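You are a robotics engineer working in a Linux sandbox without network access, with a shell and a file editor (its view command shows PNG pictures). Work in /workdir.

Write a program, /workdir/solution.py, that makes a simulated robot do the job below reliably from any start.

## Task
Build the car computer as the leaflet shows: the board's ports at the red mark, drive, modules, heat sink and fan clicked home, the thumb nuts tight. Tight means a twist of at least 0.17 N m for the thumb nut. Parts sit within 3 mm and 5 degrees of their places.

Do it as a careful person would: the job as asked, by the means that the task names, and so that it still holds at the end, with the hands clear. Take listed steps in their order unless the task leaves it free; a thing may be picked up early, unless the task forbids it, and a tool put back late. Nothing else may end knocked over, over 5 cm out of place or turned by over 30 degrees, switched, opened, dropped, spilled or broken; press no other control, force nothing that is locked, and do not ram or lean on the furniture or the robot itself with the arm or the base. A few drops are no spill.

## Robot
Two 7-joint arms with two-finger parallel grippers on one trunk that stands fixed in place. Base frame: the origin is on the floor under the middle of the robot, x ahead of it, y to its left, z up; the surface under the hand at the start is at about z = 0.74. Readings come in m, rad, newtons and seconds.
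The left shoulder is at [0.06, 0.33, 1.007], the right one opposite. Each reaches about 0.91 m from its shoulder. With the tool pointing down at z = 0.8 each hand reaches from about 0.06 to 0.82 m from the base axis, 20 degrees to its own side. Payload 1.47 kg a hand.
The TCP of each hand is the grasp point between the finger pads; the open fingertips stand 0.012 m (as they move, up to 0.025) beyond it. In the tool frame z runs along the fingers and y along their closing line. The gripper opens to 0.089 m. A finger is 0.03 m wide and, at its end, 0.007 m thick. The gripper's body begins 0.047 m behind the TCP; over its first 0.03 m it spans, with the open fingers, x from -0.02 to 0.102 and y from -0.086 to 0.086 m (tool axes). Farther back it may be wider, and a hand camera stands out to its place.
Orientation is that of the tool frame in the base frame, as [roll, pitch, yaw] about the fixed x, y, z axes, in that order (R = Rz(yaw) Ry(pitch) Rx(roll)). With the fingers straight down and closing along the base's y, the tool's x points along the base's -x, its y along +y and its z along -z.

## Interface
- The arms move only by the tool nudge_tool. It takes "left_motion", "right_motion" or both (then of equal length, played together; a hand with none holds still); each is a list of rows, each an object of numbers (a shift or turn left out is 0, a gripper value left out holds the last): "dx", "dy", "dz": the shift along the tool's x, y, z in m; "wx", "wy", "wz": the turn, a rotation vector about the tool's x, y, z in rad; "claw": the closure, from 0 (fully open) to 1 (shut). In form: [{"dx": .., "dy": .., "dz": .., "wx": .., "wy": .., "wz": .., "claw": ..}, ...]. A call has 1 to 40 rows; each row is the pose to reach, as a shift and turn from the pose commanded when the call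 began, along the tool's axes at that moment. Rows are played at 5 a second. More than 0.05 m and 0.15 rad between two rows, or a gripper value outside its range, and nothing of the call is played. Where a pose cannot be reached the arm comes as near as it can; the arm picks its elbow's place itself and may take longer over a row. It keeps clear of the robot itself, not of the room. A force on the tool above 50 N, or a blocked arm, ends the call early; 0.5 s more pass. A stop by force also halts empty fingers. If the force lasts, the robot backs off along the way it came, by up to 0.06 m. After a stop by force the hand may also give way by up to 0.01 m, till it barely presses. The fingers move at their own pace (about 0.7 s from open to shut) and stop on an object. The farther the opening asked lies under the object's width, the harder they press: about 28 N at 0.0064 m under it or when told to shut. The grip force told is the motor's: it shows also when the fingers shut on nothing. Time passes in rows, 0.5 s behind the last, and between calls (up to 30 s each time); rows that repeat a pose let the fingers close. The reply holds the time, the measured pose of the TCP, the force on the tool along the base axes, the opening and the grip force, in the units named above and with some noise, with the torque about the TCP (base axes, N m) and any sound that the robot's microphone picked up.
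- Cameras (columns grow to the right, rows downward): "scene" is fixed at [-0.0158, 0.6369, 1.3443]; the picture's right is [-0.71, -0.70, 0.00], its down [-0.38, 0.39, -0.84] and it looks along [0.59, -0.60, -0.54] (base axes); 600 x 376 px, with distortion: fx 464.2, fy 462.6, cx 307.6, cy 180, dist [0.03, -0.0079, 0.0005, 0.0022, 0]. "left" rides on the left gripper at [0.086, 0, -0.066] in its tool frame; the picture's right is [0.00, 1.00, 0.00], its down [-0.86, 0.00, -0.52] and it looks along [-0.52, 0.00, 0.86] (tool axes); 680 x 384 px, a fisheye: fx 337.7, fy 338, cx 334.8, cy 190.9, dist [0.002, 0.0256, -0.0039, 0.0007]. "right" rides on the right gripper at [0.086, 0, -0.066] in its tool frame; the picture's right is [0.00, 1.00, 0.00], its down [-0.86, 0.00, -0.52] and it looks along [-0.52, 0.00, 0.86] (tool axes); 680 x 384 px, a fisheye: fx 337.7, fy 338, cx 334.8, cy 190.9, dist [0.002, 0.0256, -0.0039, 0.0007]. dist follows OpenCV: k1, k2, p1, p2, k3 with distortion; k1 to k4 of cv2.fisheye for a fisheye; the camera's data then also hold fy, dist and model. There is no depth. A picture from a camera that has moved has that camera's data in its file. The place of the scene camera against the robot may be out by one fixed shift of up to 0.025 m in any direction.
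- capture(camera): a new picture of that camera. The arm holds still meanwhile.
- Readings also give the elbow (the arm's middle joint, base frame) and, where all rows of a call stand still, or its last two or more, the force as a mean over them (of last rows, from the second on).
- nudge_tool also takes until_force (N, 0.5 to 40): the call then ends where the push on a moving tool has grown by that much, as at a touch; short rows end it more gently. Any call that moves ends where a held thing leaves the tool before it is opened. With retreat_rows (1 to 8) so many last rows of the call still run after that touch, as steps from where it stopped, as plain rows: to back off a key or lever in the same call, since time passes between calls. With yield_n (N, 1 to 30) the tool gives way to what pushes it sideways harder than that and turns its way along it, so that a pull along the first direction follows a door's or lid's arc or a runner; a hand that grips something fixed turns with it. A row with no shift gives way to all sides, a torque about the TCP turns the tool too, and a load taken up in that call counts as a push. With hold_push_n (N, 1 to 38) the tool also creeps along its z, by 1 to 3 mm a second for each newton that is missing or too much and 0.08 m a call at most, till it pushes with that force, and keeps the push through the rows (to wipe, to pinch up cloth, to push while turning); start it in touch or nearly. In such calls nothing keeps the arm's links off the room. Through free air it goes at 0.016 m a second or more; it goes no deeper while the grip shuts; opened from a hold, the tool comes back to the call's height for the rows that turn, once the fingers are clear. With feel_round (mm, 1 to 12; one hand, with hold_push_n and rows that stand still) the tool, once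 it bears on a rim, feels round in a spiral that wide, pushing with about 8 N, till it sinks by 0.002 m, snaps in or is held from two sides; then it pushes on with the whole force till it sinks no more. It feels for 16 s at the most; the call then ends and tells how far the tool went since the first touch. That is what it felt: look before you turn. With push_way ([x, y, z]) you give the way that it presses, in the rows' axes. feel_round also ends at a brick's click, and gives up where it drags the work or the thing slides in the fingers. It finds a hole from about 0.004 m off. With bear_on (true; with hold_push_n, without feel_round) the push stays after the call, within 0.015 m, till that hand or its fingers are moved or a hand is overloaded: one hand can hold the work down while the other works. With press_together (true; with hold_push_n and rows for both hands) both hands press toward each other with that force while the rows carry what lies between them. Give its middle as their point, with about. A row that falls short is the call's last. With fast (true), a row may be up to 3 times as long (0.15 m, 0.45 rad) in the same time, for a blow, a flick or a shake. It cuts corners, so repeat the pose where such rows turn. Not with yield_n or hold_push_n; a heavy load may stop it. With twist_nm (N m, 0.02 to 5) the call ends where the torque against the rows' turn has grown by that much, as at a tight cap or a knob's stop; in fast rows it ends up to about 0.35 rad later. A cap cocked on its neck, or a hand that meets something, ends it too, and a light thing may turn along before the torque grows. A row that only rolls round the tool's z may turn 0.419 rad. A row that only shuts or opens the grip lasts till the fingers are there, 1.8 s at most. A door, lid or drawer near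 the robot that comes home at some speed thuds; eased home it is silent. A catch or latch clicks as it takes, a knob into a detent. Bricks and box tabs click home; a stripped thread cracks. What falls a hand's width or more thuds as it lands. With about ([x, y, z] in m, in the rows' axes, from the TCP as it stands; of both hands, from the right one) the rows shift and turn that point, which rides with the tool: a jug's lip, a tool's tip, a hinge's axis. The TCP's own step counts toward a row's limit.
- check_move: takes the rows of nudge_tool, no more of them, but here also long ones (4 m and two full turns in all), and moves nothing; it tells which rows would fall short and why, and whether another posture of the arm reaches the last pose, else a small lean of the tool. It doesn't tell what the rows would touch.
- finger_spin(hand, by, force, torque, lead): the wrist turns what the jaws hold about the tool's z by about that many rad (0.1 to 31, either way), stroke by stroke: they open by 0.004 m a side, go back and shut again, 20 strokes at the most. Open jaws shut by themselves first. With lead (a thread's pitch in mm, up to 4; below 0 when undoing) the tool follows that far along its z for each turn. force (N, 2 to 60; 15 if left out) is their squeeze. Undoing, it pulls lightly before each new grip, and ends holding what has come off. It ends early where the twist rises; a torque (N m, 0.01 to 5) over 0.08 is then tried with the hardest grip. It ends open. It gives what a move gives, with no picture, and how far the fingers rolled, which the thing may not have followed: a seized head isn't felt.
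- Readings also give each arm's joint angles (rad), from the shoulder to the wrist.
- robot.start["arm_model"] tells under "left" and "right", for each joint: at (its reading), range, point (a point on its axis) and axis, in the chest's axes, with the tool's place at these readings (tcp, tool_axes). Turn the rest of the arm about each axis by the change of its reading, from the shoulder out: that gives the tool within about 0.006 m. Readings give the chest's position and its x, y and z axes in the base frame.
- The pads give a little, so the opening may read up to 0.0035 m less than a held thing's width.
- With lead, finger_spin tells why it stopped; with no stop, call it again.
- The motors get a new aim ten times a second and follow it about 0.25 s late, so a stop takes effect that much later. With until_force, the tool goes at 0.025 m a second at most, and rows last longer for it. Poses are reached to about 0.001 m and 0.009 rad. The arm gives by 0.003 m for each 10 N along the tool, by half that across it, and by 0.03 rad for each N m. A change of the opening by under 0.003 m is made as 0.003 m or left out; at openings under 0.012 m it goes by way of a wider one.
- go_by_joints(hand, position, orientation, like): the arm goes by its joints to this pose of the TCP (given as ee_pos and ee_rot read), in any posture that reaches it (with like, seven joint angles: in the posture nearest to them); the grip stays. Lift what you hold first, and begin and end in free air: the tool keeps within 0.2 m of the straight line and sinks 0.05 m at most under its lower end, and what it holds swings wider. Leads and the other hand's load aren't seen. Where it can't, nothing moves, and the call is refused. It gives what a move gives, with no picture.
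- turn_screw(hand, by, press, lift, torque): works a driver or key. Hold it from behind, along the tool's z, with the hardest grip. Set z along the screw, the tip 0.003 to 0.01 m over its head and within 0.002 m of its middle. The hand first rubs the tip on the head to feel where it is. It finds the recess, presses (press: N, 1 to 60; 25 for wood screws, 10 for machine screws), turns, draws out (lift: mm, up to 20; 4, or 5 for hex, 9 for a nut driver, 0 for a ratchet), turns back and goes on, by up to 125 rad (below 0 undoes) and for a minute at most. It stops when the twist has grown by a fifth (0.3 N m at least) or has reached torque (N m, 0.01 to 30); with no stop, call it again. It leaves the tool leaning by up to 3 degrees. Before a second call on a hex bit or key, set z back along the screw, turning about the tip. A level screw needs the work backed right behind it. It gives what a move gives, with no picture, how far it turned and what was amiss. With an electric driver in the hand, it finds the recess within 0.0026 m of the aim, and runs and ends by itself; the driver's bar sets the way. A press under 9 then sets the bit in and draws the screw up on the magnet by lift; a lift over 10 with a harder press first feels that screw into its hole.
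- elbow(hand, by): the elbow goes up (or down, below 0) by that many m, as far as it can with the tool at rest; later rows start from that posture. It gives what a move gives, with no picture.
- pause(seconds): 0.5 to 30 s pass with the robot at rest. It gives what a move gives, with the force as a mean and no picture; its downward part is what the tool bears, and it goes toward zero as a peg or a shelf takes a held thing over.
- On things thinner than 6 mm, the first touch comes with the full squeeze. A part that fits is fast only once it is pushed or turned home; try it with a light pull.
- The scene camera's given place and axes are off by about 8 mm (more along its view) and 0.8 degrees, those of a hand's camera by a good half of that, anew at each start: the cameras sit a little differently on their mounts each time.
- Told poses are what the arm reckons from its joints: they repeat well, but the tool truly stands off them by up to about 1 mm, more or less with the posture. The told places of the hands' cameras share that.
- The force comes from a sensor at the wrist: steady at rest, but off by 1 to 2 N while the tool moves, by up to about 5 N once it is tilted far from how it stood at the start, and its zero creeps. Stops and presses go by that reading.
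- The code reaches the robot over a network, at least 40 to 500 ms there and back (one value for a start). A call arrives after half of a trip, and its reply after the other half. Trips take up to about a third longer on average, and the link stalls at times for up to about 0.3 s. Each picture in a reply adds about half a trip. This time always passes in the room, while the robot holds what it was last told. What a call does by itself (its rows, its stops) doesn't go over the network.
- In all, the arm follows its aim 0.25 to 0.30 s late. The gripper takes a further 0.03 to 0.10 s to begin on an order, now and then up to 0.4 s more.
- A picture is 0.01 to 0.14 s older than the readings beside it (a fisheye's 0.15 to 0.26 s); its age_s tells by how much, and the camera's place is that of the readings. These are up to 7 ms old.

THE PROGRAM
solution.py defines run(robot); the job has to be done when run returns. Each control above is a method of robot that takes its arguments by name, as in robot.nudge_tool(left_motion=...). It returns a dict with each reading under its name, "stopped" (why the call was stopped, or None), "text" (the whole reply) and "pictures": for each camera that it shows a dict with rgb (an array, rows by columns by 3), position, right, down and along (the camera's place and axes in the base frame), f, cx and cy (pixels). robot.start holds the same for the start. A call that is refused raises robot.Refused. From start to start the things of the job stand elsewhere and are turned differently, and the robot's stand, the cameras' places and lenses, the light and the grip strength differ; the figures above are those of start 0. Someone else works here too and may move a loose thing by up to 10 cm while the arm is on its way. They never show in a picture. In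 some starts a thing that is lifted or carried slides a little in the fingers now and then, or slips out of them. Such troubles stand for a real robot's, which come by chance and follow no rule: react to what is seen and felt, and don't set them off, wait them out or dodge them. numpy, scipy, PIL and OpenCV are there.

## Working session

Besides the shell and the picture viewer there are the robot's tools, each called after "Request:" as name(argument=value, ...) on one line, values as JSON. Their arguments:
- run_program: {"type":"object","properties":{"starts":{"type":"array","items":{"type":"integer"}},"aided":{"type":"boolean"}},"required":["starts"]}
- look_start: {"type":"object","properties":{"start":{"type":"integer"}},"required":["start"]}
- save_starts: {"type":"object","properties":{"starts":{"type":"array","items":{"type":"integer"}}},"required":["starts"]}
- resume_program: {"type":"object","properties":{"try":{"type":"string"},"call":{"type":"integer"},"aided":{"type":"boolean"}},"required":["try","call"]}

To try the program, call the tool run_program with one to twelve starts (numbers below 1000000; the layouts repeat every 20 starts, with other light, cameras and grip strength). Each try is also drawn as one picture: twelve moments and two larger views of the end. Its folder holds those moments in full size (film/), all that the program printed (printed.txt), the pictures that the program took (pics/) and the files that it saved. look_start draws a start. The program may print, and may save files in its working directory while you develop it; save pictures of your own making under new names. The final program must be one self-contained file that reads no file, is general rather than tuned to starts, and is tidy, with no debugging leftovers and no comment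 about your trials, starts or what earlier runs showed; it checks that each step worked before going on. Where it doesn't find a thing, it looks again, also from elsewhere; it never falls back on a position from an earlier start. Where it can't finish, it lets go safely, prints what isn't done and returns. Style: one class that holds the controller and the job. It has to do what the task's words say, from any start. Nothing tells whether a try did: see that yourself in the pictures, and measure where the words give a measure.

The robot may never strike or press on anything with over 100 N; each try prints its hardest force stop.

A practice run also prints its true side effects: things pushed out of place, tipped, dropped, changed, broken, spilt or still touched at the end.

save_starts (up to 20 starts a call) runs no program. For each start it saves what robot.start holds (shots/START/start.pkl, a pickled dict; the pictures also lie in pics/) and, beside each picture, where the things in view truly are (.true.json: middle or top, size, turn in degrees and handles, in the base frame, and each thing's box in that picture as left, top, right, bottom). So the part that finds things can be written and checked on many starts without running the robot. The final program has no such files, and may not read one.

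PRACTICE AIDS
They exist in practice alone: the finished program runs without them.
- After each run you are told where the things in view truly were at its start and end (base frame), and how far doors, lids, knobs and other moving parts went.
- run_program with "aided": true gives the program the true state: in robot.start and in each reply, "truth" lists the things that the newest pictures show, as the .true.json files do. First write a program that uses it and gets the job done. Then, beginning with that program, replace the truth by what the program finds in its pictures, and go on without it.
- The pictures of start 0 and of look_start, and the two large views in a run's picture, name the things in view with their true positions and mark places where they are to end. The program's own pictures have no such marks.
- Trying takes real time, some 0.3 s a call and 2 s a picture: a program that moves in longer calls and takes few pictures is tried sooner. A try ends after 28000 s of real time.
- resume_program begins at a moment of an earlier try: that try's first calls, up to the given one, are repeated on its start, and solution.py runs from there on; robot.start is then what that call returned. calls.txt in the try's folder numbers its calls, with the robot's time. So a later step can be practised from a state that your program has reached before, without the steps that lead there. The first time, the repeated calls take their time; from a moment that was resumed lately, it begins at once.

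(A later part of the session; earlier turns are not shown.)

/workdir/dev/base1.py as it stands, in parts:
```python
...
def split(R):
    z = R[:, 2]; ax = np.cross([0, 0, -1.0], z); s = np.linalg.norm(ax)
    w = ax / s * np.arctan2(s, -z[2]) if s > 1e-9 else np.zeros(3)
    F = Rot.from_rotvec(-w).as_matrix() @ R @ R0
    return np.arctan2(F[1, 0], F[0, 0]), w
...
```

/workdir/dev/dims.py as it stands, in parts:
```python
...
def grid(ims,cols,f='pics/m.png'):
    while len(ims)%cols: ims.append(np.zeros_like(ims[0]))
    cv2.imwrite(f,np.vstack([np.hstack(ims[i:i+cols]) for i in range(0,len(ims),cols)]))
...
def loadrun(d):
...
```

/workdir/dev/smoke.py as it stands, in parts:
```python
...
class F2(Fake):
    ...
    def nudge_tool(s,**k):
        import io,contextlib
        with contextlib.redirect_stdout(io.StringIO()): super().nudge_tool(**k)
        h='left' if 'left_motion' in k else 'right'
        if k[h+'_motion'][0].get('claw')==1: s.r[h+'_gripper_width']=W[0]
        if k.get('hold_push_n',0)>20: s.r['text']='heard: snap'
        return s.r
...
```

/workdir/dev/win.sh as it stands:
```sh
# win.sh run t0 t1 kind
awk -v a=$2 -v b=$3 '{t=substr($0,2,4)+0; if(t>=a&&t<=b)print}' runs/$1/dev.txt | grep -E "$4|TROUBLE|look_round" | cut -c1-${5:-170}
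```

```bash
cd /workdir; python3 - <<'E'
import glob,re
for d in sorted(glob.glob('runs/023*')+glob.glob('runs/019*')+glob.glob('runs/014*')):
    L=open(d+'/dev.txt').read().split('\n'); kind=None
    for i,l in enumerate(L):
        m=re.search(r'===== (\w+)',l)
        if m: kind=m.group(1)
        if 'pop' in l and 'start88' not in d:
            print(d[5:],kind); print('\n'.join(x[:130] for x in L[i-3:i+2]))
E
```

```text
014_start46 fan
[1265]     feel [-0.3 -1.5  0.4] F [ 2.5 -1.9  8.7] M [  3  -1 -14]
[1268]     ! 634 nudge_tool heard: snap
[1268]     push 30.0 r0.0 [-0.1 -1.9 -0.7] F [-0.6  0.  29.4] M [ 11   6 -23]
[1271]     ! 635 nudge_tool heard: pop
[1271]     push 1.0 r0.0 [-0.9 -1.  -0.3] F [ 2.8 -1.5  0.9] M [  6  -7 -14]
014_start50 drive
[ 164]     down [-0.5 -0.9  5.5] F [-0.5 -0.4  0.2] M [-1  3  0]
[ 166]     ! 90 nudge_tool heard: snap
[ 166]     push 30.0 r0.0 [-0.5 -0.2 -0.5] F [-2.1  1.  28.6] M [-11   6  -3]
[ 169]     ! 91 nudge_tool heard: pop
[ 169]     push 1.0 r0.0 [ 2.1 -2.6 -0.2] F [ 2.2 -1.6  0. ] M [-5 -7  0]
023_start84 drive
[ 391]     down [0.  0.3 2.2] F [ 0.3 -0.7  0.8] M [12  5  2]
[ 393]     ! 221 nudge_tool heard: snap | stops so far: 1, the hardest at 50 N
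[ 393]     push 30.0 r0.0 [ 0.4 -0.2 -1. ] F [-0.9 -0.4 28.4] M [ 4 12  0]
[ 395]     ! 222 nudge_tool heard: pop | stops so far: 1, the hardest at 50 N
[ 395]     push 1.0 r0.0 [-0.7 -1.8 -0.7] F [ 1.9 -1.2  2.3] M [2 3 3]
023_start90 drive
[ 204]     down [0.1 0.5 6.2] F [-0.6  1.   0.6] M [-4  3 -5]
[ 206]     ! 123 nudge_tool heard: snap
[ 206]     push 30.0 r0.0 [-0.1 -0.3 -1. ] F [-3.5  2.8 30.5] M [ 3  0 -2]
[ 209]     ! 124 nudge_tool heard: pop
[ 209]     push 1.0 r0.0 [ 1.4 -1.7  0. ] F [ 1.3 -2.4  1.8] M [-2 -8  1]
023_start90 drive
[ 237]     feel [ 1.2 -1.6  1.4] F [-3.2 -3.9 10.6] M [-19 -11   7]
[ 239]     ! 138 nudge_tool heard: snap
[ 239]     push 30.0 r0.0 [ 1.1 -1.4  0.4] F [-0.2  0.  28.7] M [-15  -5  22]
[ 242]     ! 139 nudge_tool heard: pop
[ 242]     push 1.0 r0.0 [ 2.9 -3.   2.1] F [ 1.2 -2.2  2.3] M [-13  -4  12]
023_start95 drive
[ 155]     down [-0.1  0.3  6. ] F [-0.1  0.2  0.2] M [ 1  2 -2]
[ 157]     ! 90 nudge_tool heard: snap
[ 157]     push 30.0 r0.0 [-0.1 -0.2 -1.1] F [-2.3  2.6 28.6] M [-8 10  0]
[ 160]     ! 91 nudge_tool heard: pop
[ 160]     push 1.0 r0.0 [ 1.3 -2.9 -1. ] F [ 1.8 -2.3  1.7] M [-2 -1  0]
```

```bash
cd /workdir; cat dev/e.py | head -40; cat dev/mkstate.py; cat dev/mk.sh; sed -n 85,95p runs/023_start95/calls.txt | cut -c1-220
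```

```text
def run(robot):
    s=revive(robot); global TRIES; TRIES=3
    try:
        for kind,onto,seat,rim in STEPS[3:4]:
            s.first=0; s.persist(functools.partial(s.mount,kind,next(t for t in s.things if t.kind==onto),shift(*np.array(seat)*MM),rim*MM))
    finally: s.save()
# usage: mkstate.py run_dir view  -> dev/state.py (lets a Dev be rebuilt in a resumed run)
exec(open('dev/dims.py').read())
import base64
d,i=sys.argv[1],int(sys.argv[2]); L=pickle.load(open(d+'/log.pkl','rb')); n=int(d.split('start')[1])%20
st=pickle.load(open(f'shots/{n}/start.pkl','rb'))
S=dict(things=[(k,p.tolist(),h) for k,p,h in L['views'][i]['things']],tool=L['views'][i]['tool'].tolist(),eyes={h:(e.mount.tolist(),[w.tolist() for w in e.wood]) for h,e in L['eyes'].items()},offsets={h:o.tolist() for h,o in L['offsets'].items()},arm=st['arm_model'],chest=list(st['chest position']))
open('dev/state.py','w').write('\nSTATE='+repr(S)+'''
def revive(robot):
    robot.start['arm_model']=STATE['arm']; robot.start['chest position']=STATE['chest']; s=Dev(Spy(robot)); s.things=[]
    for h in HANDS: s.eyes[h].mount=np.array(STATE['eyes'][h][0]); s.eyes[h].wood=[np.array(w) for w in STATE['eyes'][h][1]]; s.offsets[h]=np.array(STATE['offsets'][h])
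    T=[s.add(k,np.array(p)) for k,p,h in STATE['things']]; s.room,s.chassis=T[:2]; s.mats=T[2:4]
    for t,(k,p,h) in zip(T,STATE['things']):
        if h in HANDS: t.holder=h; t.at=invert(np.array(STATE['tool']))@t.at; t.grip=SimpleNamespace(width=s.opening(h),at=t.at)
        elif h: s.put(t,np.array(p),next(o for o in T if o.kind==h))
    return s
''')
#!/bin/bash
# usage: mk.sh [tail files]  -> solution.py   (default tail: src/g_run.py)
cd /workdir; cat src/a_head.py src/b_shapes.py src/c_parts.py src/c2_hand.py src/d_sight.py src/e_find.py src/e2_grips.py src/f1_move.py src/f2_see.py src/f3_plan.py src/f4_job.py "${@:-src/g_run.py}" > solution.py; python3 -m py_compile solution.py
85 150.6 s nudge_tool
86 151.6 s nudge_tool
87 152.5 s nudge_tool
88 153.4 s nudge_tool
89 154.6 s nudge_tool
90 157.1 s nudge_tool
91 159.6 s nudge_tool
92 161.1 s nudge_tool
93 162.1 s nudge_tool
94 162.2 s capture
95 163.4 s nudge_tool
```

```bash
cd /workdir; bash dev/win.sh 023_start84 0 420 "." 170 | head -120
```

```text
[  21] calib right 0.89 [586.5  25.8 739.9] [ 0.4  3.5  4.8 -0.2  0.1 -0.4]
[  56] calib left 0.87 [586.   25.8 739.5] [-1.4 -0.1 -4.4  0.2 -0.2 -0.4]
[  71]   find board 0.58(0.75)[712 372 768]<[ 1 -1  1] y-0 t10/10> | rest []
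[  71]   find drive 0.73(0.90)[551 399 753]<[0 0 0] y0 t0/0> | rest [0.3]
[  71]   find fan 0.72(0.77)[545 194 754]<[ 0 -1  0] y0 t0/0> | rest [0.34, 0.19]
[  71]   find sink 0.65(0.71)[572 291 756]<[ 0  0 -1] y-0 t0/0> | rest [0.29, 0.19]
[  71]   find cover 0.66(0.77)[ 725 -160  766]<[1 0 1] y0 t8/7> | rest [0.16, 0.12]
[  71]   find spacer 0.85(0.95)[ 557 -363  761]<[ 1 -1  0] t0/0> 0.82(0.91)[ 631 -137  769]<[0 0 0] t0/0> 0.81(0.89)[ 580 -209  769]<[1 0 0] t0/0> 0.78(0.84)[577 -95 750]
[  71]   find nut 0.87(0.95)[ 456 -271  748]<[ 0 -1  1] t0/0> 0.83(0.90)[ 615 -350  748]<[ 1 -1  1] t0/0> 0.78(0.87)[ 523 -200  756]<[ 1 -1  1] t0/0> 0.62(0.72)[ 526 -129
[  71]   find memory 0.40(0.54)[695 211 764]<[0 1 1] y-0 t2/0> | rest [0.34, 0.34]
[  71]   find power 0.39(0.74)[639 215 765]<[1 0 1] y0 t0/0> | rest [0.0, 0.0]
[  71] ===== drive try 0 call 52
[  71] inspect drive v 16
[ 113]   find drive 0.61(0.77)[551 399 754]<[0 0 1] y0 t0/0> | rest [0.23]
[ 113] take drive left c0.1 w54 d9 slant 0/0 open 68/68 v18
[ 133]   last 0.68/236 [-0.2  0.1  0.8  0.3  0.1 -0.1] <[0 0 1] y0 t0/0> w 54.0
[ 141]   load 0.63/0.63/236  [-0.4  0.1 -0.1 -0.   0.1  0.1] <[0 0 2] y-0 t0/0>
[ 141]   base v19 0.84/498 [-0.4 -0.   0.2  0. ] <[0 0] y-0 t0/0>
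[ 146]   load 0.63/0.63/236  [ 0.   0.  -0.1 -0.  -0.2 -0. ] <[0 0 1] y-0 t0/0>
[ 146]   base v20 0.77/502 [-0.2 -0.  -0.1 -0. ] <[0 0] y-0 t0/0>
[ 151]     down [0.3 0.4 5.9] F [-0.5 -0.4 -0.1] M [8 0 0]
[ 153]     ! 92 nudge_tool stops so far: 1, the hardest at 50 N | stopped in row 6 (left hand): the force on the tool passed its limit at 50 N (the readings are from afte
[ 153]     push 30.0 r0.0 [0.3 0.3 0.1] F [-1.   0.2  3.3] M [12 13 -3]
[ 155]     ! 93 nudge_tool stops so far: 1, the hardest at 50 N
[ 155]     push 1.0 r0.0 [0.2 0.1 0.3] F [ 0.1 -0.5  0.1] M [8 3 1]
[ 156]     ! 94 nudge_tool stops so far: 1, the hardest at 50 N
[ 157]     ! 95 nudge_tool stops so far: 1, the hardest at 50 N
[ 157]   load 0.36/0.62/236 SLID [-0.2  0.1 -2.9  0.4 -0.1 -0.2] <[0 0 1] y-0 t1/2>
[ 157]   base v21 0.77/495 [-0.2  0.  -0.1 -0. ] <[0 1] y-0 t0/0>
[ 158]     ! 97 nudge_tool stops so far: 1, the hardest at 50 N
[ 159]     ! 98 nudge_tool stops so far: 1, the hardest at 50 N
[ 159]   load 0.40/0.61/236 SLID [-0. -0.  0.  0.  0. -0.] <[1 0 1] y-0 t0/1>
[ 159]   base v22 0.77/492 [ 0.2 -0.2 -0.1 -0. ] <[0 0] y-0 t0/0>
[ 160]     ! 100 nudge_tool stops so far: 1, the hardest at 50 N
[ 161]     ! 101 nudge_tool stops so far: 1, the hardest at 50 N
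[ 162]     ! 102 nudge_tool stops so far: 1, the hardest at 50 N
[ 163]     ! 103 nudge_tool stops so far: 1, the hardest at 50 N
[ 164]     ! 104 nudge_tool stops so far: 1, the hardest at 50 N
[ 165]     ! 105 nudge_tool stops so far: 1, the hardest at 50 N
[ 165]     down [0.5 0.3 5.4] F [-0.7 -0.5 -0.3] M [11  2  6]
[ 182]     ! 106 nudge_tool the left tool went since the first touch: [-0.0019, 0.0036, -0.0001] | stops so far: 1, the hardest at 50 N
[ 182]     feel [-3.  -1.6  2.3] F [ 2.6 -3.5  2.5] M [ 18 -12  29]
[ 185]     ! 107 nudge_tool stops so far: 1, the hardest at 50 N
[ 185]     push 1.0 r0.0 [-3.  -1.5  2.3] F [ 1.  -0.9  0.6] M [10 -2 29]
[ 186]     ! 108 nudge_tool stops so far: 1, the hardest at 50 N
[ 187]     ! 109 nudge_tool stops so far: 1, the hardest at 50 N
[ 187]   load 0.47/0.66/236 SLID [ 0.5 -0.  -0.4 -0.2 -0.8  0.2] <[ 1 -1  2] y-0 t0/0>
[ 187]   base v23 0.77/490 [-2.3 -1.4  0.3  1.2] <[1 0] y-0 t0/0>
[ 188]     ! 111 nudge_tool stops so far: 1, the hardest at 50 N
[ 189]     ! 112 nudge_tool stops so far: 1, the hardest at 50 N
[ 189]   load 0.46/0.62/236 SLID [-0.1 -0.   0.  -0.   0.  -0. ] <[0 0 2] y-0 t0/0>
[ 189]   base v24 0.77/490 [-0.2 -0.   0.2  0.1] <[1 0] y-0 t0/0>
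[ 190]     ! 114 nudge_tool stops so far: 1, the hardest at 50 N
[ 191]     ! 115 nudge_tool stops so far: 1, the hardest at 50 N
[ 192]     ! 116 nudge_tool stops so far: 1, the hardest at 50 N
[ 192]     ! 117 nudge_tool stops so far: 1, the hardest at 50 N
[ 193]     ! 118 nudge_tool stops so far: 1, the hardest at 50 N
[ 194]     ! 119 nudge_tool stops so far: 1, the hardest at 50 N
[ 194]     down [1.8 0.2 6.9] F [ 0.2 -0.9  0.1] M [9 2 2]
[ 211]     ! 120 nudge_tool the left tool went since the first touch: [-0.0013, 0.0024, -0.0042] | stops so far: 1, the hardest at 50 N
[ 211]     feel [-0.6 -0.9  2.3] F [-4.1 -0.2  9.7] M [ -3 -13   4]
[ 214]     ! 121 nudge_tool stops so far: 1, the hardest at 50 N
[ 214]     push 30.0 r0.0 [-0.5 -0.8  1.8] F [-1.6 -0.3 29.2] M [-13 -24   4]
[ 216]     ! 122 nudge_tool stops so far: 1, the hardest at 50 N
[ 216]     push 1.0 r0.0 [-2.  -3.1  3.1] F [ 2.3 -1.7  2.4] M [  6 -10   0]
[ 218]     ! 123 nudge_tool stops so far: 1, the hardest at 50 N
[ 218]     ! 124 nudge_tool stops so far: 1, the hardest at 50 N
[ 218]   load 0.37/0.63/236 SLID [ 0.  -0.  -0.1  0.1  0.2 -0.2] <[1 0 2] y0 t3/3>
[ 218]   base v25 0.78/479 [-2.  -3.5 -0.2  0.5] <[0 0] y0 t0/0>
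[ 220]     ! 126 nudge_tool stops so far: 1, the hardest at 50 N
[ 220]     ! 127 nudge_tool stops so far: 1, the hardest at 50 N
[ 220]   load 0.46/0.66/236 SLID [-0.  -0.   0.  -0.  -0.1 -0. ] <[0 0 2] y0 t0/0>
[ 220]   base v26 0.77/493 [ 0.   0.1  0.1 -0. ] <[0 0] y0 t0/0>
[ 222]     ! 129 nudge_tool stops so far: 1, the hardest at 50 N
[ 222]     ! 130 nudge_tool stops so far: 1, the hardest at 50 N
[ 223]     ! 131 nudge_tool stops so far: 1, the hardest at 50 N
[ 224]     ! 132 nudge_tool stops so far: 1, the hardest at 50 N
[ 225]     ! 133 nudge_tool stops so far: 1, the hardest at 50 N
[ 226]     ! 134 nudge_tool stops so far: 1, the hardest at 50 N
[ 226]     down [-1.7  0.6  6.6] F [ 0.1 -0.7  0.4] M [15  0  1]
[ 243]     ! 135 nudge_tool the left tool went since the first touch: [-0.0003, 0.0001, -0.0029] | stops so far: 1, the hardest at 50 N
[ 243]     feel [-0.6  0.   2.6] F [ -2.2 -10.2   6.7] M [  6 -11  41]
[ 246]     ! 136 nudge_tool stops so far: 1, the hardest at 50 N
[ 246]     push 30.0 r0.0 [-0.8  0.3  2.2] F [-0.6 -1.4 28.1] M [ 14 -15  49]
[ 248]     ! 137 nudge_tool stops so far: 1, the hardest at 50 N
[ 248]     push 1.0 r0.0 [-1.8 -1.3  2.4] F [ 2.8 -0.8  1.4] M [ 12 -18  43]
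[ 249]     ! 138 nudge_tool stops so far: 1, the hardest at 50 N
[ 250]     ! 139 nudge_tool stops so far: 1, the hardest at 50 N
[ 250]   load 0.45/0.57/236 SLID [ 0.2 -0.   0.2 -0.1  0.5 -0.1] <[0 0 1] y0 t1/1>
[ 250]   base v27 0.76/492 [-2.1 -2.2 -0.1 -1.2] <[0 0] y0 t0/0>
[ 251]     ! 141 nudge_tool stops so far: 1, the hardest at 50 N
[ 252]     ! 142 nudge_tool stops so far: 1, the hardest at 50 N
[ 252]   load 0.45/0.57/236 SLID [-0.  0. -0.  0. -0.  0.] <[0 0 1] y-0 t0/0>
[ 252]   base v28 0.77/482 [ 0.   0.1 -0.   0. ] <[0 0] y0 t0/0>
[ 253]     ! 144 nudge_tool stops so far: 1, the hardest at 50 N
[ 254]     ! 145 nudge_tool stops so far: 1, the hardest at 50 N
[ 255]     ! 146 nudge_tool stops so far: 1, the hardest at 50 N
[ 256]     ! 147 nudge_tool stops so far: 1, the hardest at 50 N
[ 256]     ! 148 nudge_tool stops so far: 1, the hardest at 50 N
[ 258]     ! 149 nudge_tool stops so far: 1, the hardest at 50 N
[ 258]     down [ 0.4 -2.2  6.9] F [ 0.4 -1.   0.2] M [9 1 2]
[ 275]     ! 150 nudge_tool the left tool went since the first touch: [0.0019, 0.0001, -0.0043] | stops so far: 1, the hardest at 50 N
[ 275]     feel [ 0.2 -0.2  2.3] F [-1.6  0.3  8.4] M [  4 -24  26]
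[ 277]     ! 151 nudge_tool stops so far: 1, the hardest at 50 N
[ 277]     push 30.0 r0.0 [ 0.5 -0.   1.9] F [-2.1  1.1 29.8] M [  7 -22  26]
[ 280]     ! 152 nudge_tool stops so far: 1, the hardest at 50 N
[ 280]     push 1.0 r0.0 [-1.  -1.8  2.8] F [ 3.1 -2.   0.9] M [  5 -18  23]
[ 281]     ! 153 nudge_tool stops so far: 1, the hardest at 50 N
[ 282]     ! 154 nudge_tool stops so far: 1, the hardest at 50 N
[ 282]   load 0.39/0.63/236 SLID [-0.1 -0.  -0.3  0.1 -0.4 -0.1] <[0 0 2] y0 t2/2>
[ 282]   base v29 0.77/480 [-0.9 -1.8  0.1 -0.7] <[0 0] y0 t0/0>
[ 283]     ! 156 nudge_tool stops so far: 1, the hardest at 50 N
[ 284]     ! 157 nudge_tool stops so far: 1, the hardest at 50 N
[ 284]   load 0.45/0.57/236 SLID [ 0.   0.   0.2 -0.   0.3  0. ] <[0 0 1] y0 t1/0>
[ 284]   base v30 0.76/489 [-0.2 -0.  -0.2  0. ] <[0 0] y0 t0/0>
[ 285]     ! 159 nudge_tool stops so far: 1, the hardest at 50 N
[ 286]     ! 160 nudge_tool stops so far: 1, the hardest at 50 N
[ 286]     down [0.3 2.8 6.4] F [ 0.3 -0.9  0.4] M [14 -1  0]
[ 303]     ! 161 nudge_tool the left tool went since the first touch: [-0.0038, 0.0004, -0.0042] | stops so far: 1, the hardest at 50 N
[ 303]     feel [ 0.4 -0.3  2.3] F [-2.6  0.  10.4] M [  1 -12 -11]
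```

```bash
cd /workdir; awk '{t=substr($0,2,4)+0; if(t>=303&&t<=760)print}' runs/023_start84/dev.txt | sed 's/ | stops so far: 1, the hardest at 50 N//; s/stops so far: 1, the hardest at 50 N//' | grep -vE '! [0-9]+ (nudge_tool|go_by_joints) *$' | cut -c1-150 | head -120; grep -n "stopped in row 6" runs/023_start84/dev.txt | head -2 | cut -c1-400
```

```text
[ 303]     ! 161 nudge_tool the left tool went since the first touch: [-0.0038, 0.0004, -0.0042]
[ 303]     feel [ 0.4 -0.3  2.3] F [-2.6  0.  10.4] M [  1 -12 -11]
[ 306]     push 30.0 r0.0 [ 0.4 -0.1  2.2] F [-1.1  0.1 29.8] M [  2 -21   3]
[ 308]     push 1.0 r0.0 [-0.8 -2.2  3.4] F [ 4.4 -2.4  0. ] M [ 6 -4  3]
[ 309] put [551.5 398.7 748.8] t0
[ 318]   load 0.35/0.67/236 SLID [ 0.   0.  -0.7  0.2  0.   0. ] <[0 0 1] y0 t0/1>
[ 324] TROUBLE  the drive does not go in
[ 328] look_round [552.3 399.3 815.5] v 32
[ 343]   chassis [577.3  33.7 740. ] -89.6 <[ 3 -1] y0 t0/0>
[ 343] ===== drive try 1 call 184
[ 343] inspect drive v 35
[ 356]   find drive 0.63(0.78)[552 398 754]<[ 1 -1  1] y0 t0/0> | rest [0.23, 0.21]
[ 356] take drive left c0.7 w54 d9 slant 0/0 open 68/68 v37
[ 374]   last 0.78/236 [ 0.5 -0.1 -0.6  0.2  0.1 -0.1] <[ 1 -1  1] y0 t0/0> w 54.0
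[ 382]   load 0.63/0.42/236  [-0.1 -0.1 -0.3 -0.  -0.5  0.1] <[ 0 -1  2] y1 t1/1>
[ 382]   base v38 0.82/475 [-0.2 -2.7  0.1 -0.1] <[ 1 -1] y0 t0/0>
[ 387]   load 0.59/0.43/236  [-0.  -0.  -0.   0.  -0.2  0. ] <[ 0 -1  1] y0 t0/0>
[ 387]   base v39 0.77/495 [-0.2  0.3  0.1  0. ] <[ 1 -1] y0 t0/0>
[ 391]     down [0.  0.3 2.2] F [ 0.3 -0.7  0.8] M [12  5  2]
[ 393]     ! 221 nudge_tool heard: snap
[ 393]     push 30.0 r0.0 [ 0.4 -0.2 -1. ] F [-0.9 -0.4 28.4] M [ 4 12  0]
[ 395]     ! 222 nudge_tool heard: pop
[ 395]     push 1.0 r0.0 [-0.7 -1.8 -0.7] F [ 1.9 -1.2  2.3] M [2 3 3]
[ 397]   load 0.62/0.46/236  [-0.1  0.  -1.1 -0.1  0.  -0.2] <[ 0 -1  1] y0 t0/1>
[ 397]   base v40 0.75/498 [-0.9 -1.6 -0.1  0. ] <[ 0 -1] y0 t0/0>
[ 399]   load 0.61/0.46/236  [-0.1 -0.  -0.   0.1 -0.1 -0. ] <[ 0 -2  1] y0 t0/0>
[ 399]   base v41 0.78/497 [ 0. -0. -0. -0.] <[ 0 -1] y0 t0/0>
[ 405]     down [0.1 0.1 1.6] F [ 0.4 -0.7  0.5] M [ 8 12  1]
[ 422]     ! 235 nudge_tool the left tool went since the first touch: [-0.001, -0.0003, -0.0009]
[ 422]     feel [ 0.9 -0.8  0.5] F [2.8 3.7 8.5] M [ 14  22 -41]
[ 425]     push 30.0 r0.0 [ 1.  -0.8  0.2] F [ 1.4 -0.2 28.4] M [  2  18 -54]
[ 427]     push 1.0 r0.0 [-0.3 -2.6  0.4] F [ 2.3 -2.3  2. ] M [ 24  22 -45]
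[ 429]   load 0.44/0.46/236  [ 0.4  0.2  0.4 -0.1  1.8  0.3] <[ 1 -1 -1] y-0 t2/0>
[ 429]   base v42 0.76/482 [-1.9 -3.4 -0.   2.9] <[1 0] y0 t0/0>
[ 432]   load 0.44/0.48/236  [-0.  -0.  -0.   0.  -0.1  0. ] <[ 1 -1 -1] y0 t0/1>
[ 432]   base v43 0.79/497 [ 0.2 -0.1 -0.1  0. ] <[1 0] y0 t0/0>
[ 437]     down [-2.8  0.5  6.1] F [ 0.3 -0.2  0.4] M [16  2  4]
[ 445]     ! 250 nudge_tool the left tool went since the first touch: [-0.0006, -0.0031, -0.0053] | stopped in row 3 (left hand): it sank and bears ag
[ 445]     feel [0.3 0.1 0.4] F [ 0.7 -0.7  1.2] M [ 6 12  1]
[ 447]     push 30.0 r0.0 [0.5 0.5 0.1] F [ 0.1 -0.6 29. ] M [17 15  2]
[ 450]     push 1.0 r0.0 [-0.3 -1.1  0.2] F [ 2.2 -2.9  1.8] M [8 5 0]
[ 452]   load 0.41/0.59/236 SLID [ 0.4 -0.2 -2.2  0.   0.  -0.1] <[ 1 -1  2] y0 t1/1>
[ 452]   base v44 0.78/493 [-1.3 -1.3  0.3  0.1] <[0 0] y0 t0/0>
[ 454]   load 0.52/0.49/236  [-0.9  0.1  1.2  0.  -0.3 -0. ] <[ 1 -2  0] y0 t0/1>
[ 454]   base v45 0.78/501 [ 0.  -0.1 -0.1  0. ] <[0 0] y0 t0/0>
[ 460]     down [ 1.7 -0.4  4.1] F [ 0.8 -0.6 -0.8] M [11  9  0]
[ 477]     ! 265 nudge_tool the left tool went since the first touch: [-0.0002, 0.0002, 0.0001]
[ 477]     feel [ 1.5 -0.1  1.3] F [2.1 1.7 5.8] M [13 24 -5]
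[ 479]     push 30.0 r0.0 [ 1.7 -0.1  1. ] F [-0.5  0.3 28.9] M [  8  19 -25]
[ 482]     push 1.0 r0.0 [ 0.4 -1.6  1. ] F [ 3.7 -2.   1.1] M [  8  11 -19]
[ 484]   load 0.41/0.60/236 SLID [ 0.9 -0.1 -1.2 -0.1 -0.2 -0. ] <[ 1 -1  1] y1 t0/1>
[ 484]   base v46 0.78/496 [-0.9 -1.7 -0.   0.4] <[1 0] y-0 t0/0>
[ 486]   load 0.42/0.40/236  [-0.6  0.2  2.   0.1  1.4 -0.2] <[ 1 -1 -1] y0 t1/1>
[ 486]   base v47 0.77/490 [ 0.  -0.2 -0.1  0.1] <[0 0] y0 t0/0>
[ 491]     down [-0.7  2.1  4.9] F [ 1.1 -0.7 -0.2] M [12 13  0]
[ 508]     ! 280 nudge_tool the left tool went since the first touch: [-0.0031, -0.0011, -0.0042] | stopped in row 3 (left hand): it sank and bears ag
[ 508]     feel [ 0.3 -0.8  0.3] F [ 0.7 -1.   0.8] M [10  6  1]
[ 510]     push 30.0 r0.0 [ 0.7 -0.2  0.2] F [-0.6  0.5 28.8] M [8 6 0]
[ 513]     push 1.0 r0.0 [-0.6 -2.5  0.5] F [ 3.  -3.2  0.3] M [7 3 2]
[ 515]   load 0.40/0.61/236 SLID [ 0.7 -0.3 -2.1 -0.1 -0.9  0.2] <[0 0 1] y0 t1/2>
[ 515]   base v48 0.78/494 [-1.5 -2.4  0.1  0.2] <[ 1 -1] y0 t0/0>
[ 517]   load 0.41/0.59/236 SLID [-0.1  0.   0.1  0.  -0.1 -0. ] <[ 0 -1  1] y0 t0/1>
[ 517]   base v49 0.78/486 [0.1 0.  0.2 0.1] <[ 1 -1] y0 t0/0>
[ 523]     down [-0.2 -0.7  2.1] F [ 1.  -1.   1.1] M [13 14  1]
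[ 540]     ! 295 nudge_tool the left tool went since the first touch: [-0.0001, 0.0001, 0.0006]
[ 540]     feel [-0.2 -0.4  2.6] F [ 8.5 -6.   5.8] M [20 12 31]
[ 542]     push 30.0 r0.0 [-0.3 -0.2  1.8] F [-0.6 -0.7 29.8] M [19 13 27]
[ 545]     push 1.0 r0.0 [-1.2 -2.1  2.5] F [ 3.  -2.5 -0.1] M [ 7  7 19]
[ 546] put [551.9 398.5 749. ] t0
[ 553]   load 0.51/0.73/236 SLID [-0.   0.   0.1 -0.   0.2 -0. ] <[1 0 1] y0 t0/0>
[ 559] TROUBLE  the drive does not go in
[ 563] look_round [550.1 398.5 815.7] v 51
[ 575]   chassis [564.   39.8 740.1] -85.7 <[ 3 -2] y1 t0/0>
[ 575] ===== drive try 2 call 318
[ 575] inspect drive v 54
[ 589]   find drive 0.61(0.77)[551 398 754]<[ 0 -1  1] y1 t0/0> | rest [0.23, 0.21]
[ 589] take drive left c1.1 w54 d9 slant 0/0 open 68/68 v56
[ 605]   last 0.67/236 [-0.1  0.1  0.7  0.2  0.2  0.1] <[ 0 -1  1] y1 t0/0> w 54.0
[ 611]   load 0.69/0.69/236  [-0.3  0.1  0.  -0.1  0.1  0. ] <[0 0 2] y0 t0/1>
[ 611]   base v57 0.85/495 [-1.6 -2.  -0.3 -0.7] <[ 1 -1] y1 t0/0>
[ 616]   load 0.64/0.64/236  [ 0.1  0.  -0.1 -0.  -0.   0. ] <[0 0 1] y0 t0/0>
[ 616]   base v58 0.75/494 [-0.6 -0.2  0.3  0. ] <[1 0] y1 t0/0>
[ 621]     down [0.1 0.2 2.4] F [ 0.4 -0.5  0.7] M [8 8 0]
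[ 624]     ! 352 nudge_tool heard: snap
[ 624]     push 30.0 r0.0 [ 0.4  0.1 -0.4] F [-0.2  0.5 28.5] M [17 32  1]
[ 626]     push 1.0 r0.0 [-0.9 -1.6 -0.4] F [ 0.9 -0.7  2.8] M [34 25  1]
[ 628] ===== board try 0 call 355
[ 628] inspect board v 59
[ 639]   find board 0.54(0.68)[712 372 768]<[1 0 1] y1 t10/10> | rest []
[ 639] take board left c2.1 w10 d6 slant 10/0 open 24/24 v61
[ 655]   last 0.79/676 [-0.  -0.8 -0.3  0.1  0.1 -0.1] <[1 0 1] y1 t10/10> w 9.5
[ 665]   load 0.71/0.71/535  [-0.2 -0.1 -0.3 -0.1 -0.1 -0.1] <[0 0 1] y-0 t0/0>
[ 665]   base v62 0.81/331 [-0.5 -2.  -0.1 -0. ] <[ 0 -1] y1 t0/0>
[ 667]   load 0.72/0.72/534  [-0.  0.  0. -0.  0. -0.] <[0 0 2] y0 t0/0>
[ 667]   base v63 0.80/326 [-0.3 -0.   0.   0. ] <[0 0] y1 t0/0>
[ 673]     down [-0.7  0.5 53.7] F [ 1.2 -1.8 -0.8] M [ 3  9 -3]
[ 677]     push 2.5 r0.7 [-0.4  0.2 43.5] F [ 1.  -0.6 -0.7] M [ 1 13 -1]
[ 680]     down [-0.4  0.4  1.2] F [ 1.1 -0.5  0.9] M [ 2 20 -2]
[ 684]   confirm v64 0.72/682 [-0.6  0.1  0.7  0.1  0.   0.2] <[0 0 1] y-0 t0/0> seat <[0 0 0] y-0 t0/0>
[ 684] ===== power try 0 call 393
[ 684] inspect power v 65
[ 700]   find power 0.46(0.61)[638 215 765]<[0 0 1] y-1 t0/0> | rest [0.19, 0.18]
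[ 700] take power left c2.1 w10 d15 slant 0/0 open 15/24 v67
[ 720]   last 0.81/90 [ 0.4 -0.6  0.4  0.1  0.1  0.5] <[0 0 1] y-1 t0/0> w 10.0
[ 728]   load 0.60/0.65/46  [-0.1 -0.1 -0.1 -0.   0.1 -0. ] <[1 0 0] y0 t0/0>
[ 728]   base v68 0.75/673 [-0.8  0.8  0.4  0.3] <[0 0 1] y-0 t0/0>
[ 732]   load 0.62/0.67/46  [-0.  0. -0.  0.  0.  0.] <[0 0 0] y0 t0/0>
[ 732]   base v69 0.75/572 [-0.4 -0.1  0.3  0. ] <[0 1 1] y0 t0/0>
[ 735]     down [-0.5  0.3  5.5] F [ 0.8 -0.3 -0.2] M [ 6 10  2]
[ 740]     ! 432 nudge_tool the left tool went since the first touch: [-0.0001, 0.0003, -0.0055] | heard: snap | stopped in row 3 (left hand): it sank
[ 740]     feel [-0.7 -0.6 -0.5] F [0.  0.7 1.5] M [-6 13 -1]
[ 742]     push 1.0 r0.0 [-1.  -0.8 -0.4] F [0.4 0.2 0.7] M [-5 10 -1]
[ 745] ===== memory try 0 call 435
[ 745] inspect memory v 70
[ 758]   find memory 0.41(0.55)[695 210 762]<[ 0  0 -1] y1 t0/0> | rest [0.3, 0.3]
[ 758] take memory left c0.0 w4 d15 slant 0/0 open 18/18 v72
22:[ 153]     ! 92 nudge_tool stops so far: 1, the hardest at 50 N | stopped in row 6 (left hand): the force on the tool passed its limit at 50 N (the readings are from after the stop); the commanded pose is now the measured one
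```

```bash
cd /workdir; cat > solution.py <<'E'
import numpy as np
np.set_printoptions(precision=1,suppress=True)
def run(robot):
    p0=np.array(robot.start['left_ee_pos'])
    def show(tag,r):
        t=r['text']; h=t.partition('heard:')[2].partition('\n')[0]
        print(tag,'t%.1f'%r['clock'],(np.array(r['left_ee_pos'])-p0)*1e3,'F',np.array(r['left_force']),'M',np.array(r['left_moment'])*100,'g%.0f'%r['left_gripper_force'],h,r['stopped'] or '')
        return r
    def push(f,n=9,y=1): return show('push %g/%d'%(f,n),robot.nudge_tool(left_motion=[{}]*n,hold_push_n=f,yield_n=y))
    print('staged up, staged down')
    for f in (10,18,25,30,15,7,3,1): push(f)
    print('30, staged down short')
    push(30)
    for f in (20,12,6,3,1): push(f,4)
    print('30, yield only')
    push(30)
    show('yield',robot.nudge_tool(left_motion=[{}]*10,yield_n=1))
    show('pause',robot.pause(seconds=1))
    for f in (12,4,1): push(f)
    print('30, 10, 1')
    for f in (30,10,1): push(f)
    print('30, 1')
    for f in (30,1): push(f)
E
```

```text
(no output)
```

Request:
resume_program(try="023_start95", call=89)

```text
start 95: the program ran to its end; ended at 212 s after 25 calls; force stops 0; side effects: cc drive is still touched; picture: runs/024_start95/film.png
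truly, at the start (base frame, m): computer chassis middle [0.475, -0.038, 0.784], turned -161.0 degrees; main board middle [0.63, 0.288, 0.764], turned -1.0 degrees; clear cover middle [0.585, -0.275, 0.768], turned -90.0 degrees; red spacer middle [0.48, -0.197, 0.769], turned -90.0 degrees; red spacer middle [0.541, -0.173, 0.769], turned -146.0 degrees; red spacer middle [0.495, -0.252, 0.769], turned 18.0 degrees; red spacer middle [0.574, -0.406, 0.761], turned -39.0 degrees; disk drive middle [0.48, 0.316, 0.753], turned 7.0 degrees; heat sink middle [0.439, 0.232, 0.757], turned -89.0 degrees; cooling fan middle [0.457, 0.155, 0.754], turned 171.0 degrees; memory module middle [0.591, 0.171, 0.763], turned -89.0 degrees; power module middle [0.536, 0.206, 0.753], turned 118.0 degrees; thumb nut middle [0.414, -0.173, 0.755], turned -2.0 degrees; thumb nut middle [0.381, -0.22, 0.749], turned -2.0 degrees; thumb nut middle [0.343, -0.31, 0.747], turned 128.0 degrees; thumb nut middle [0.395, -0.356, 0.755], turned 52.0 degrees
truly, at the end (base frame, m): computer chassis middle [0.474, -0.037, 0.784], turned -161.0 degrees; main board middle [0.63, 0.288, 0.764], turned -1.0 degrees; clear cover middle [0.585, -0.275, 0.768], turned -90.0 degrees; red spacer middle [0.48, -0.197, 0.769], turned -90.0 degrees; red spacer middle [0.541, -0.173, 0.769], turned -146.0 degrees; red spacer middle [0.495, -0.252, 0.769], turned 18.0 degrees; red spacer middle [0.574, -0.406, 0.761], turned -39.0 degrees; disk drive middle [0.474, -0.036, 0.756], turned -162.0 degrees; heat sink middle [0.439, 0.232, 0.757], turned -89.0 degrees; cooling fan middle [0.457, 0.155, 0.754], turned 171.0 degrees; memory module middle [0.591, 0.171, 0.763], turned -89.0 degrees; power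 module middle [0.536, 0.206, 0.753], turned 118.0 degrees; thumb nut middle [0.414, -0.173, 0.755], turned -2.0 degrees; thumb nut middle [0.381, -0.22, 0.749], turned -2.0 degrees; thumb nut middle [0.343, -0.31, 0.747], turned 128.0 degrees; thumb nut middle [0.395, -0.356, 0.755], turned 52.0 degrees
staged up, staged down
push 10/9 t157.1 [-0.6  0.7 -4.1] F [-1.4  0.5 10. ] M [ 9. -1.  0.] g28  
push 18/9 t159.6 [-0.2  0.3 -4.2] F [-0.4  0.2 17.8] M [14.  4. -1.] g28  
push 25/9 t162.1 [-0.5  0.6 -5.6] F [ 0.4 -1.7 22. ] M [15. -7. -3.] g28  snap 
push 30/9 t164.6 [-0.4  0.4 -7.1] F [-0.3  0.6 29.4] M [24. -3. -3.] g28  
push 15/9 t167.2 [-0.5  0.5 -7.1] F [ 2.5 -1.4 13.1] M [19.  1. -1.] g28  
push 7/9 t169.7 [-0.5  0.5 -7.1] F [ 0.7 -1.3  5.6] M [24. -9.  1.] g28  
push 3/9 t172.2 [-0.4  0.5 -7.1] F [-0.5  0.9  3.9] M [ 14. -17.  -3.] g28  
push 1/9 t174.7 [-0.4  0.5 -7. ] F [-0.3  0.2  0.2] M [ 14. -22.   0.] g28  
30, staged down short
push 30/9 t177.2 [-0.4  0.4 -7.1] F [-1.1  1.3 29.5] M [ 11. -13.   0.] g28  
push 20/4 t178.7 [-0.4  0.4 -7.1] F [ 1.7 -0.9 21. ] M [  5. -24.  -2.] g28  
push 12/4 t180.3 [-0.4  0.4 -7.1] F [ 2.3 -1.7 11.8] M [-12. -45.  -1.] g28  
push 6/4 t181.8 [-0.4  0.4 -7.1] F [ 1.7 -1.5  6.6] M [ -6. -50.   1.] g28  
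push 3/4 t183.3 [-0.4  0.4 -7.1] F [ 0.3 -0.3  3.2] M [-15. -59.   1.] g28  
push 1/4 t184.8 [-0.4  0.4 -7.1] F [ 1.9 -0.7  1.3] M [-24. -61.  -1.] g28  
30, yield only
push 30/9 t187.4 [-0.3  0.4 -7.1] F [-1.2  1.4 29.4] M [-33. -67.   3.] g28  
yield t190.1 [-0.3  0.4 -7.1] F [-1.2  1.4 29.4] M [-32. -66.   3.] g28  
pause t191.8 [-0.3  0.4 -7.1] F [-1.2  1.5 29.4] M [-32. -64.   4.] g28  
push 12/9 t194.3 [-0.3  0.4 -7.1] F [ 1.8 -1.7 11. ] M [-26. -60.   5.] g28  
push 4/9 t196.8 [-0.3  0.7 -5.7] F [ 1.  -0.9  6.7] M [ -1. -14.   0.] g28  pop 
push 1/9 t199.3 [ 0.6  0.2 -5.2] F [-2.   0.6  0.9] M [1. 0. 0.] g28  
30, 10, 1
push 30/9 t201.8 [-0.1  0.5 -7.1] F [-1.9  2.8 30.4] M [ 7. -1. -5.] g28  snap 
push 10/9 t204.3 [-0.2  0.5 -7.1] F [ 0.  -0.4  9.6] M [10. -5. -4.] g28  
push 1/9 t206.8 [-0.2  0.5 -7.1] F [ 2.2 -1.5  0.8] M [ 14. -18.  -4.] g28  
30, 1
push 30/9 t209.3 [-0.2  0.5 -7.1] F [-2.   1.7 29.1] M [ 18. -40.  23.] g27  
push 1/9 t211.9 [-1.3  2.5 -4.7] F [ 3.5 -1.2  1.4] M [  5. -14.  13.] g28  pop
```

```bash
cd /workdir; cat dev/dims.py | head -80; cat dev/replay.py; grep -h calib runs/023*/dev.txt runs/019*/dev.txt runs/014*/dev.txt | sort -k4 | awk '{print}' | cut -c1-110 | awk '{ if ($0 ~ / 0\.[67][0-9] / || $0 ~ / 0\.8[0-3] /) print }'
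```

```text
import sys,pickle,time
exec(''.join(open(f'src/{f}.py').read() for f in ('a_head','b_shapes','c_parts','c2_hand','d_sight','e_find','e2_grips','f1_move','f2_see','f3_plan','f4_job')))
np.set_printoptions(precision=2,suppress=True,linewidth=170)
NOM=pose([0.0864,0,-0.0664],[-0.426,-0.426,1.5284])
def mkview(pic,tool,eye,opening=0.089):
    v=make_view(pic,tool,eye,opening); v.rgb=pic['rgb']; return v
def load5():
    L=pickle.load(open('runs/004_start5/log.pkl','rb')); C=pickle.load(open('dev/corr5.pkl','rb')); V=[]
    for l,c in zip(L,C):
        p=l['pic']; u,_,v=np.linalg.svd(np.c_[p['right'],p['down'],p['along']]); cam=pose(p['position'],u@v)@pose(c[:3],c[3:])
        r=l['read']; h=l['hand']; tool=pose(r[h+'_ee_pos'],Rotation.from_euler('xyz',r[h+'_ee_rot']).as_matrix())
        w=mkview(p,tool,SimpleNamespace(mount=invert(tool)@cam),r[h+'_gripper_width']); w.tag=l['tag']; w.hand=h; V.append(w)
    return V
def fmask(v):
    w=v.opening*500; t=tip_length(v.opening)*1e3
    return make_shape(both_ways(box(None,-18,18,w-2,w+16,t-50,t+2)+box(None,-18,18,w-8,w+50,t-90,t-36)))
def edges_of(shape,T,v,R,extra=(),mask=True):
    e=visible_edges(shape,T,v,([(fmask(v),v.tool)] if mask else [])+list(extra)); e.off,e.w=match_edges(shape,e,v,R); e.uv=e.pixels; return e
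def fitdims(solids,T,Vs,freeze=(),iters=10,flat=True,extra=(),sd0=0.001,ties=(),fixz=False,vs=1,Rs=(6,5,4,4,3,3,3,2,2,2,2,2,2,2)):
    solids=[(c,r,l.copy(),h.copy()) for c,r,l,h in solids]; s0=np.array([np.r_[l,h] for _,_,l,h in solids])
    for it in range(iters):
        sh=make_shape(solids,1.5); R=Rs[it]; A=[];b=[];ws=[]; n=len(solids); M=[]
        for vi,v in enumerate(Vs):
            m=edges_of(sh,T,v,R,extra); M.append(m); G=m.slope; J=np.zeros((len(G),6+6*n+6*len(Vs))); J[:,:3]=G; J[:,3:6]=np.cross(m.points,G); J[:,6+6*n+6*vi:12+6*n+6*vi]=J[:,:6]
            own=m.owner; lo,hi=sh.low[own],sh.high[own]; f=(m.points-lo)/np.maximum(hi-lo,1e-6)
            for k in range(3):
                J[np.arange(len(own)),6+6*own+k]=G[:,k]*(1-f[:,k]); J[np.arange(len(own)),9+6*own+k]=G[:,k]*f[:,k]
            A.append(J);b.append(m.off);ws.append(m.w)
        A=np.vstack(A);b=np.concatenate(b);w0=np.concatenate(ws); x=np.zeros(A.shape[1]); cur=np.array([np.r_[l,h] for _,_,l,h in solids])
        sd=np.full((n,6),sd0 if it>=2 else 1e-6)
        for i,k in freeze: sd[i,k]=1e-7
        pri=np.r_[1e-2,1e-2,1e-7 if fixz else 1e-2,[1e-6 if flat else 1]*2,1,sd.ravel(),np.tile([1e-4*vs]*3+[3e-4]*3,len(Vs))]; mu=np.r_[np.zeros(6),(s0-cur).ravel(),np.zeros(6*len(Vs))]
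        for _ in range(4):
            w=w0/(1+((A@x-b)/(R*0.25))**2); H=A.T@(A*w[:,None])+np.diag(1/pri**2); 
            for i,(c,r,l,h) in enumerate(solids):
                cs=[]
                if r: e=np.zeros(len(x)); e[6+6*i+np.array([0,3,1,4])]=[-1,1,1,-1]; cs.append(e)
                if h[2]-l[2]<1e-4: e=np.zeros(len(x)); e[6+6*i+np.array([2,5])]=[-1,1]; cs.append(e)
                for e in cs: H+=np.outer(e,e)*1e14
            for (i,k),(j,l),s in ties:
                e=np.zeros(len(x)); e[6+6*i+k]=1; e[6+6*j+l]=-s; H+=np.outer(e,e)*1e14
            x=np.linalg.solve(H,A.T@(w*b)+mu/pri**2)
        T=T@pose(x[:3],x[3:6]); cur=cur+x[6:6+6*n].reshape(n,6); solids=[(c,r,q[:3],q[3:]) for (c,r,_,_),q in zip(solids,cur)]
    print('pose',T[:3,3]*1e3,np.degrees(heading(T)).round(2),'tilt',np.degrees(tilt(T)).round(2),'rms',np.sqrt(np.average((A@x-b)**2,weights=w)).round(2))
    se=np.sqrt(np.diag(np.linalg.inv(H)))[6:6+6*n].reshape(n,6)
    for (c,r,l,h),e in zip(solids,se):
        v=np.c_[l,h].ravel()*1e3; e=np.c_[e[:3],e[3:]].ravel()
        print('  ',c,'rod' if r else 'box',' '.join(f'{a:.1f}'+('?' if q>4e-4 else '') for a,q in zip(v,e)))
    return T,solids,M
def overlay(v,m,size=(600,420),zmax=7):
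    c=(m.uv.min(0)+m.uv.max(0))/2; z=min(min(np.array(size)/(np.ptp(m.uv,axis=0)+16)),zmax); A=np.array([[-z,0,size[0]/2+z*c[0]],[0,-z,size[1]/2+z*c[1]]])
    im=cv2.warpAffine((255*(np.clip(v.image[...,::-1],0,255)/255.)**0.7).astype(np.uint8),A,size,flags=cv2.INTER_CUBIC)
    for p,o,w in zip(m.uv,m.off,m.w):
        q=A@np.r_[p,1]; cv2.circle(im,(int(q[0]*16),int(q[1]*16)),12,(255,255,0) if abs(o)<0.8 and w>0.2 else (255,0,255),-1,cv2.LINE_AA,4)
    return im
def grid(ims,cols,f='pics/m.png'):
    while len(ims)%cols: ims.append(np.zeros_like(ims[0]))
    cv2.imwrite(f,np.vstack([np.hstack(ims[i:i+cols]) for i in range(0,len(ims),cols)]))
def crop(v,P,r,size=(400,300)):
    c=project(v,np.array(P)); d=np.linalg.norm(camera_of(v)[:3,3]-P); z=size[0]/(2*r/d*338)
    A=np.array([[-z,0,size[0]/2+z*c[0]],[0,-z,size[1]/2+z*c[1]]])
    return cv2.warpAffine((255*(np.clip(v.image[...,::-1],0,255)/255.)**0.7).astype(np.uint8),A,size,flags=cv2.INTER_CUBIC)
def P0(x,y,z,yaw): return shift(x,y,z)@spin(z=np.radians(yaw))
def symties(i): return [((i,0),(i,3),-1),((i,1),(i,4),-1)]
NAMES={'computer chassis':'chassis','main board':'board','clear cover':'cover','red spacer':'spacer','disk drive':'drive','heat sink':'sink','cooling fan':'fan','memory module':'memory','power module':'power','thumb nut':'nut'}
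def truth(n):
    import json,glob
    out={}
    for t in json.load(open(glob.glob(f'shots/{n%20}/pics/*scene*.true.json')[0]))['things']: out.setdefault(NAMES[t['name']],[]).append(t)
    return out
def loadlog(f):
    L=pickle.load(open(f,'rb')); eyes={h:SimpleNamespace(mount=MOUNT.copy(),wood=[]) for h in HANDS}; V=[]
    for l in L:
        if 'tool' not in l:
            r=l['read']; h=l['hand']; l['tool']=pose(r[h+'_ee_pos'],Rotation.from_euler('xyz',r[h+'_ee_rot']).as_matrix()); l['opening']=r[h+'_gripper_width']
        v=mkview(l['pic'],l['tool'],eyes[l['hand']],l['opening']); v.tag=l['tag']; v.hand=l['hand']; v.truth=l.get('truth'); learn_wood(v); V.append(v)
    return V,eyes
LOGS={5:'runs/004_start5/log.pkl',1:'runs/006_start1/log.pkl',3:'runs/006_start3/log.pkl',10:'runs/006_start10/log.pkl',13:'runs/006_start13/log.pkl'}
def loadrun(d):
    import glob,json
# offline: rebuild a Builder from a logged view and run parts of the job on the fake robot
exec(open('dev/dims.py').read()); exec(open('dev/fake.py').read())
exec(open('dev/log.py').read().replace("open('dev.txt','w')","sys.stdout").replace("'log.pkl'","'/tmp/log.pkl'"))
REAL=_fit,_detect
def blind():
    global _fit,_detect,fins_along_y
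    def _fit(shape,place,*a,**k): return SimpleNamespace(pose=place,match=0.8,count=100)
    def _detect(kind,views,region,others,ground,hints=(),top=0): return [SimpleNamespace(pose=h,match=.8,score=.8) for h in hints[:1]]
    def fins_along_y(p,v): return p
W=[0]
class F2(Fake):
    def set(s,h,T,q): super().set(h,T,q); s.r['text']=''; s.r['clock']+=1; return s.r
    def nudge_tool(s,**k):
        import io,contextlib
        with contextlib.redirect_stdout(io.StringIO()): super().nudge_tool(**k)
        h='left' if 'left_motion' in k else 'right'
        if k[h+'_motion'][0].get('claw')==1: s.r[h+'_gripper_width']=W[0]
        if k.get('hold_push_n',0)>20: s.r['text']='heard: snap'
        return s.r
    def go_by_joints(s,hand,position,orientation,like):
        q0=np.array(s.r[hand+'_joint angles']); q1=np.array(like); P=np.array([forward(s.arms[hand],q)[0][:3,3] for q in np.linspace(q0,q1,41)])
        d=P[-1]-P[0]; t=np.clip((P-P[0])@d/(d@d+1e-12),0,1); dev=np.linalg.norm(P-P[0]-t[:,None]*d,axis=1).max(); sag=min(P[0,2],P[-1,2])-P[:,2].min()
        if sag>0.02 or dev>0.1 or VERB: print('   GO',hand,'sag %.0f dev %.0f'%(sag*1e3,dev*1e3),q0,q1,P[0]*1e3,P[-1]*1e3)
        return s.set(hand,pose(position,Rotation.from_euler('xyz',orientation).as_matrix()),like)
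    def finger_spin(s,**k): s.r=dict(s.r,stopped='the torque'); return s.r
    def elbow(s,**k): return s.r
VERB=False
class S(Dev):
    def take(s,p,v): W[0]=p.grip.width; super().take(p,v)
    def chassis_places(s,*a): return []
def revive(d,i,cls=S):
    L=pickle.load(open(d+'/log.pkl','rb')); n=int(d.split('start')[1])%20; f=F2(n); s=cls(Spy(f)); s.things=[]; s.views=[]
    for h in HANDS:
        s.eyes[h]=L['eyes'][h]; s.state=f.set(h,PARKING[h],posture(s.arms[h],PARKING[h]))
    v=L['views'][i]; T=[s.add(k,p) for k,p,h in v['things']]; s.room,s.chassis=T[:2]; s.mats=T[2:4]
    s.state=f.set(v['hand'],v['tool'],posture(s.arms[v['hand']],v['tool'])); f.r[v['hand']+'_gripper_width']=v['opening']
    for t,(k,p,h) in zip(T,v['things']):
        if h in HANDS: t.holder=h; t.at=invert(v['tool'])@t.at; t.grip=SimpleNamespace(width=v['opening'],at=t.at)
        elif h: s.put(t,p,next(o for o in T if o.kind==h))
    return s
def step(s,k,f=0):
    kind,onto,seat,rim=STEPS[k]; s.mount(kind,next(t for t in s.things if t.kind==onto),shift(*np.array(seat)*MM),rim*MM,f)
[  97] calib left 0.70 [643.5  77.4 737.4] [-6.  -1.4 -3.5  0.3 -0.8  1.1]
[  65] calib left 0.82 [535.1  65.2 740. ] [ 1.   4.3 -0.3  0.2  0.6 -0.3]
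[  27] calib right 0.83 [430.4  27.  740.2] [ 3.2  0.6 -0.9 -0.  -0.1 -0.6]
```

```bash
cd /workdir; sed -n 80,100p dev/dims.py; cat > /tmp/c.py <<'E'
exec(open('dev/dims.py').read())
V=loadrun('runs/023_start88')
V=V[0] if isinstance(V,tuple) else V
print([(i,v.hand) for i,v in enumerate(V[:24])])
ims=[cv2.resize(np.clip(V[i].image[...,::-1],0,255).astype(np.uint8),(510,288)) for i in (2,9,10,11,12,13,14,15,16,17,18,19)]
grid(ims,3)
E
python3 /tmp/c.py
```

```text
    import glob,json
    L=pickle.load(open(d+'/log.pkl','rb')); L=L['views'] if isinstance(L,dict) else L
    F=sorted([f for f in glob.glob(d+'/pics/*.png') if not f.split('/')[-1].startswith('000') and 'scene' not in f],key=lambda f:int(f.split('/')[-1].split('_')[0]))
    eyes={h:SimpleNamespace(mount=MOUNT.copy(),wood=[]) for h in HANDS}; V=[]
    for l,f in zip(L,F[-len(L):] if len(F)>len(L) else F):
        p=json.load(open(f[:-3]+'json')); p['rgb']=cv2.imread(f)[...,::-1]
        v=mkview(p,l['tool'],eyes[l['hand']],l['opening']); v.tag=l['tag']; v.hand=l['hand']; v.file=f; v.meta=l
        if 'mount' in l: v.eye.mount=l['mount']
        if l['tag'] in('chassis','survey'): learn_wood(v)
        V.append(v)
    return V,eyes
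NEW=[20,21,22,23,24,26,27,28,30,32,34]
[(0, 'left'), (1, 'right'), (2, 'right'), (3, 'right'), (4, 'right'), (5, 'right'), (6, 'right'), (7, 'right'), (8, 'right'), (9, 'left'), (10, 'left'), (11, 'left'), (12, 'left'), (13, 'left'), (14, 'left'), (15, 'left'), (16, 'left'), (17, 'left'), (18, 'left'), (19, 'left'), (20, 'left'), (21, 'left'), (22, 'left'), (23, 'left')]
```

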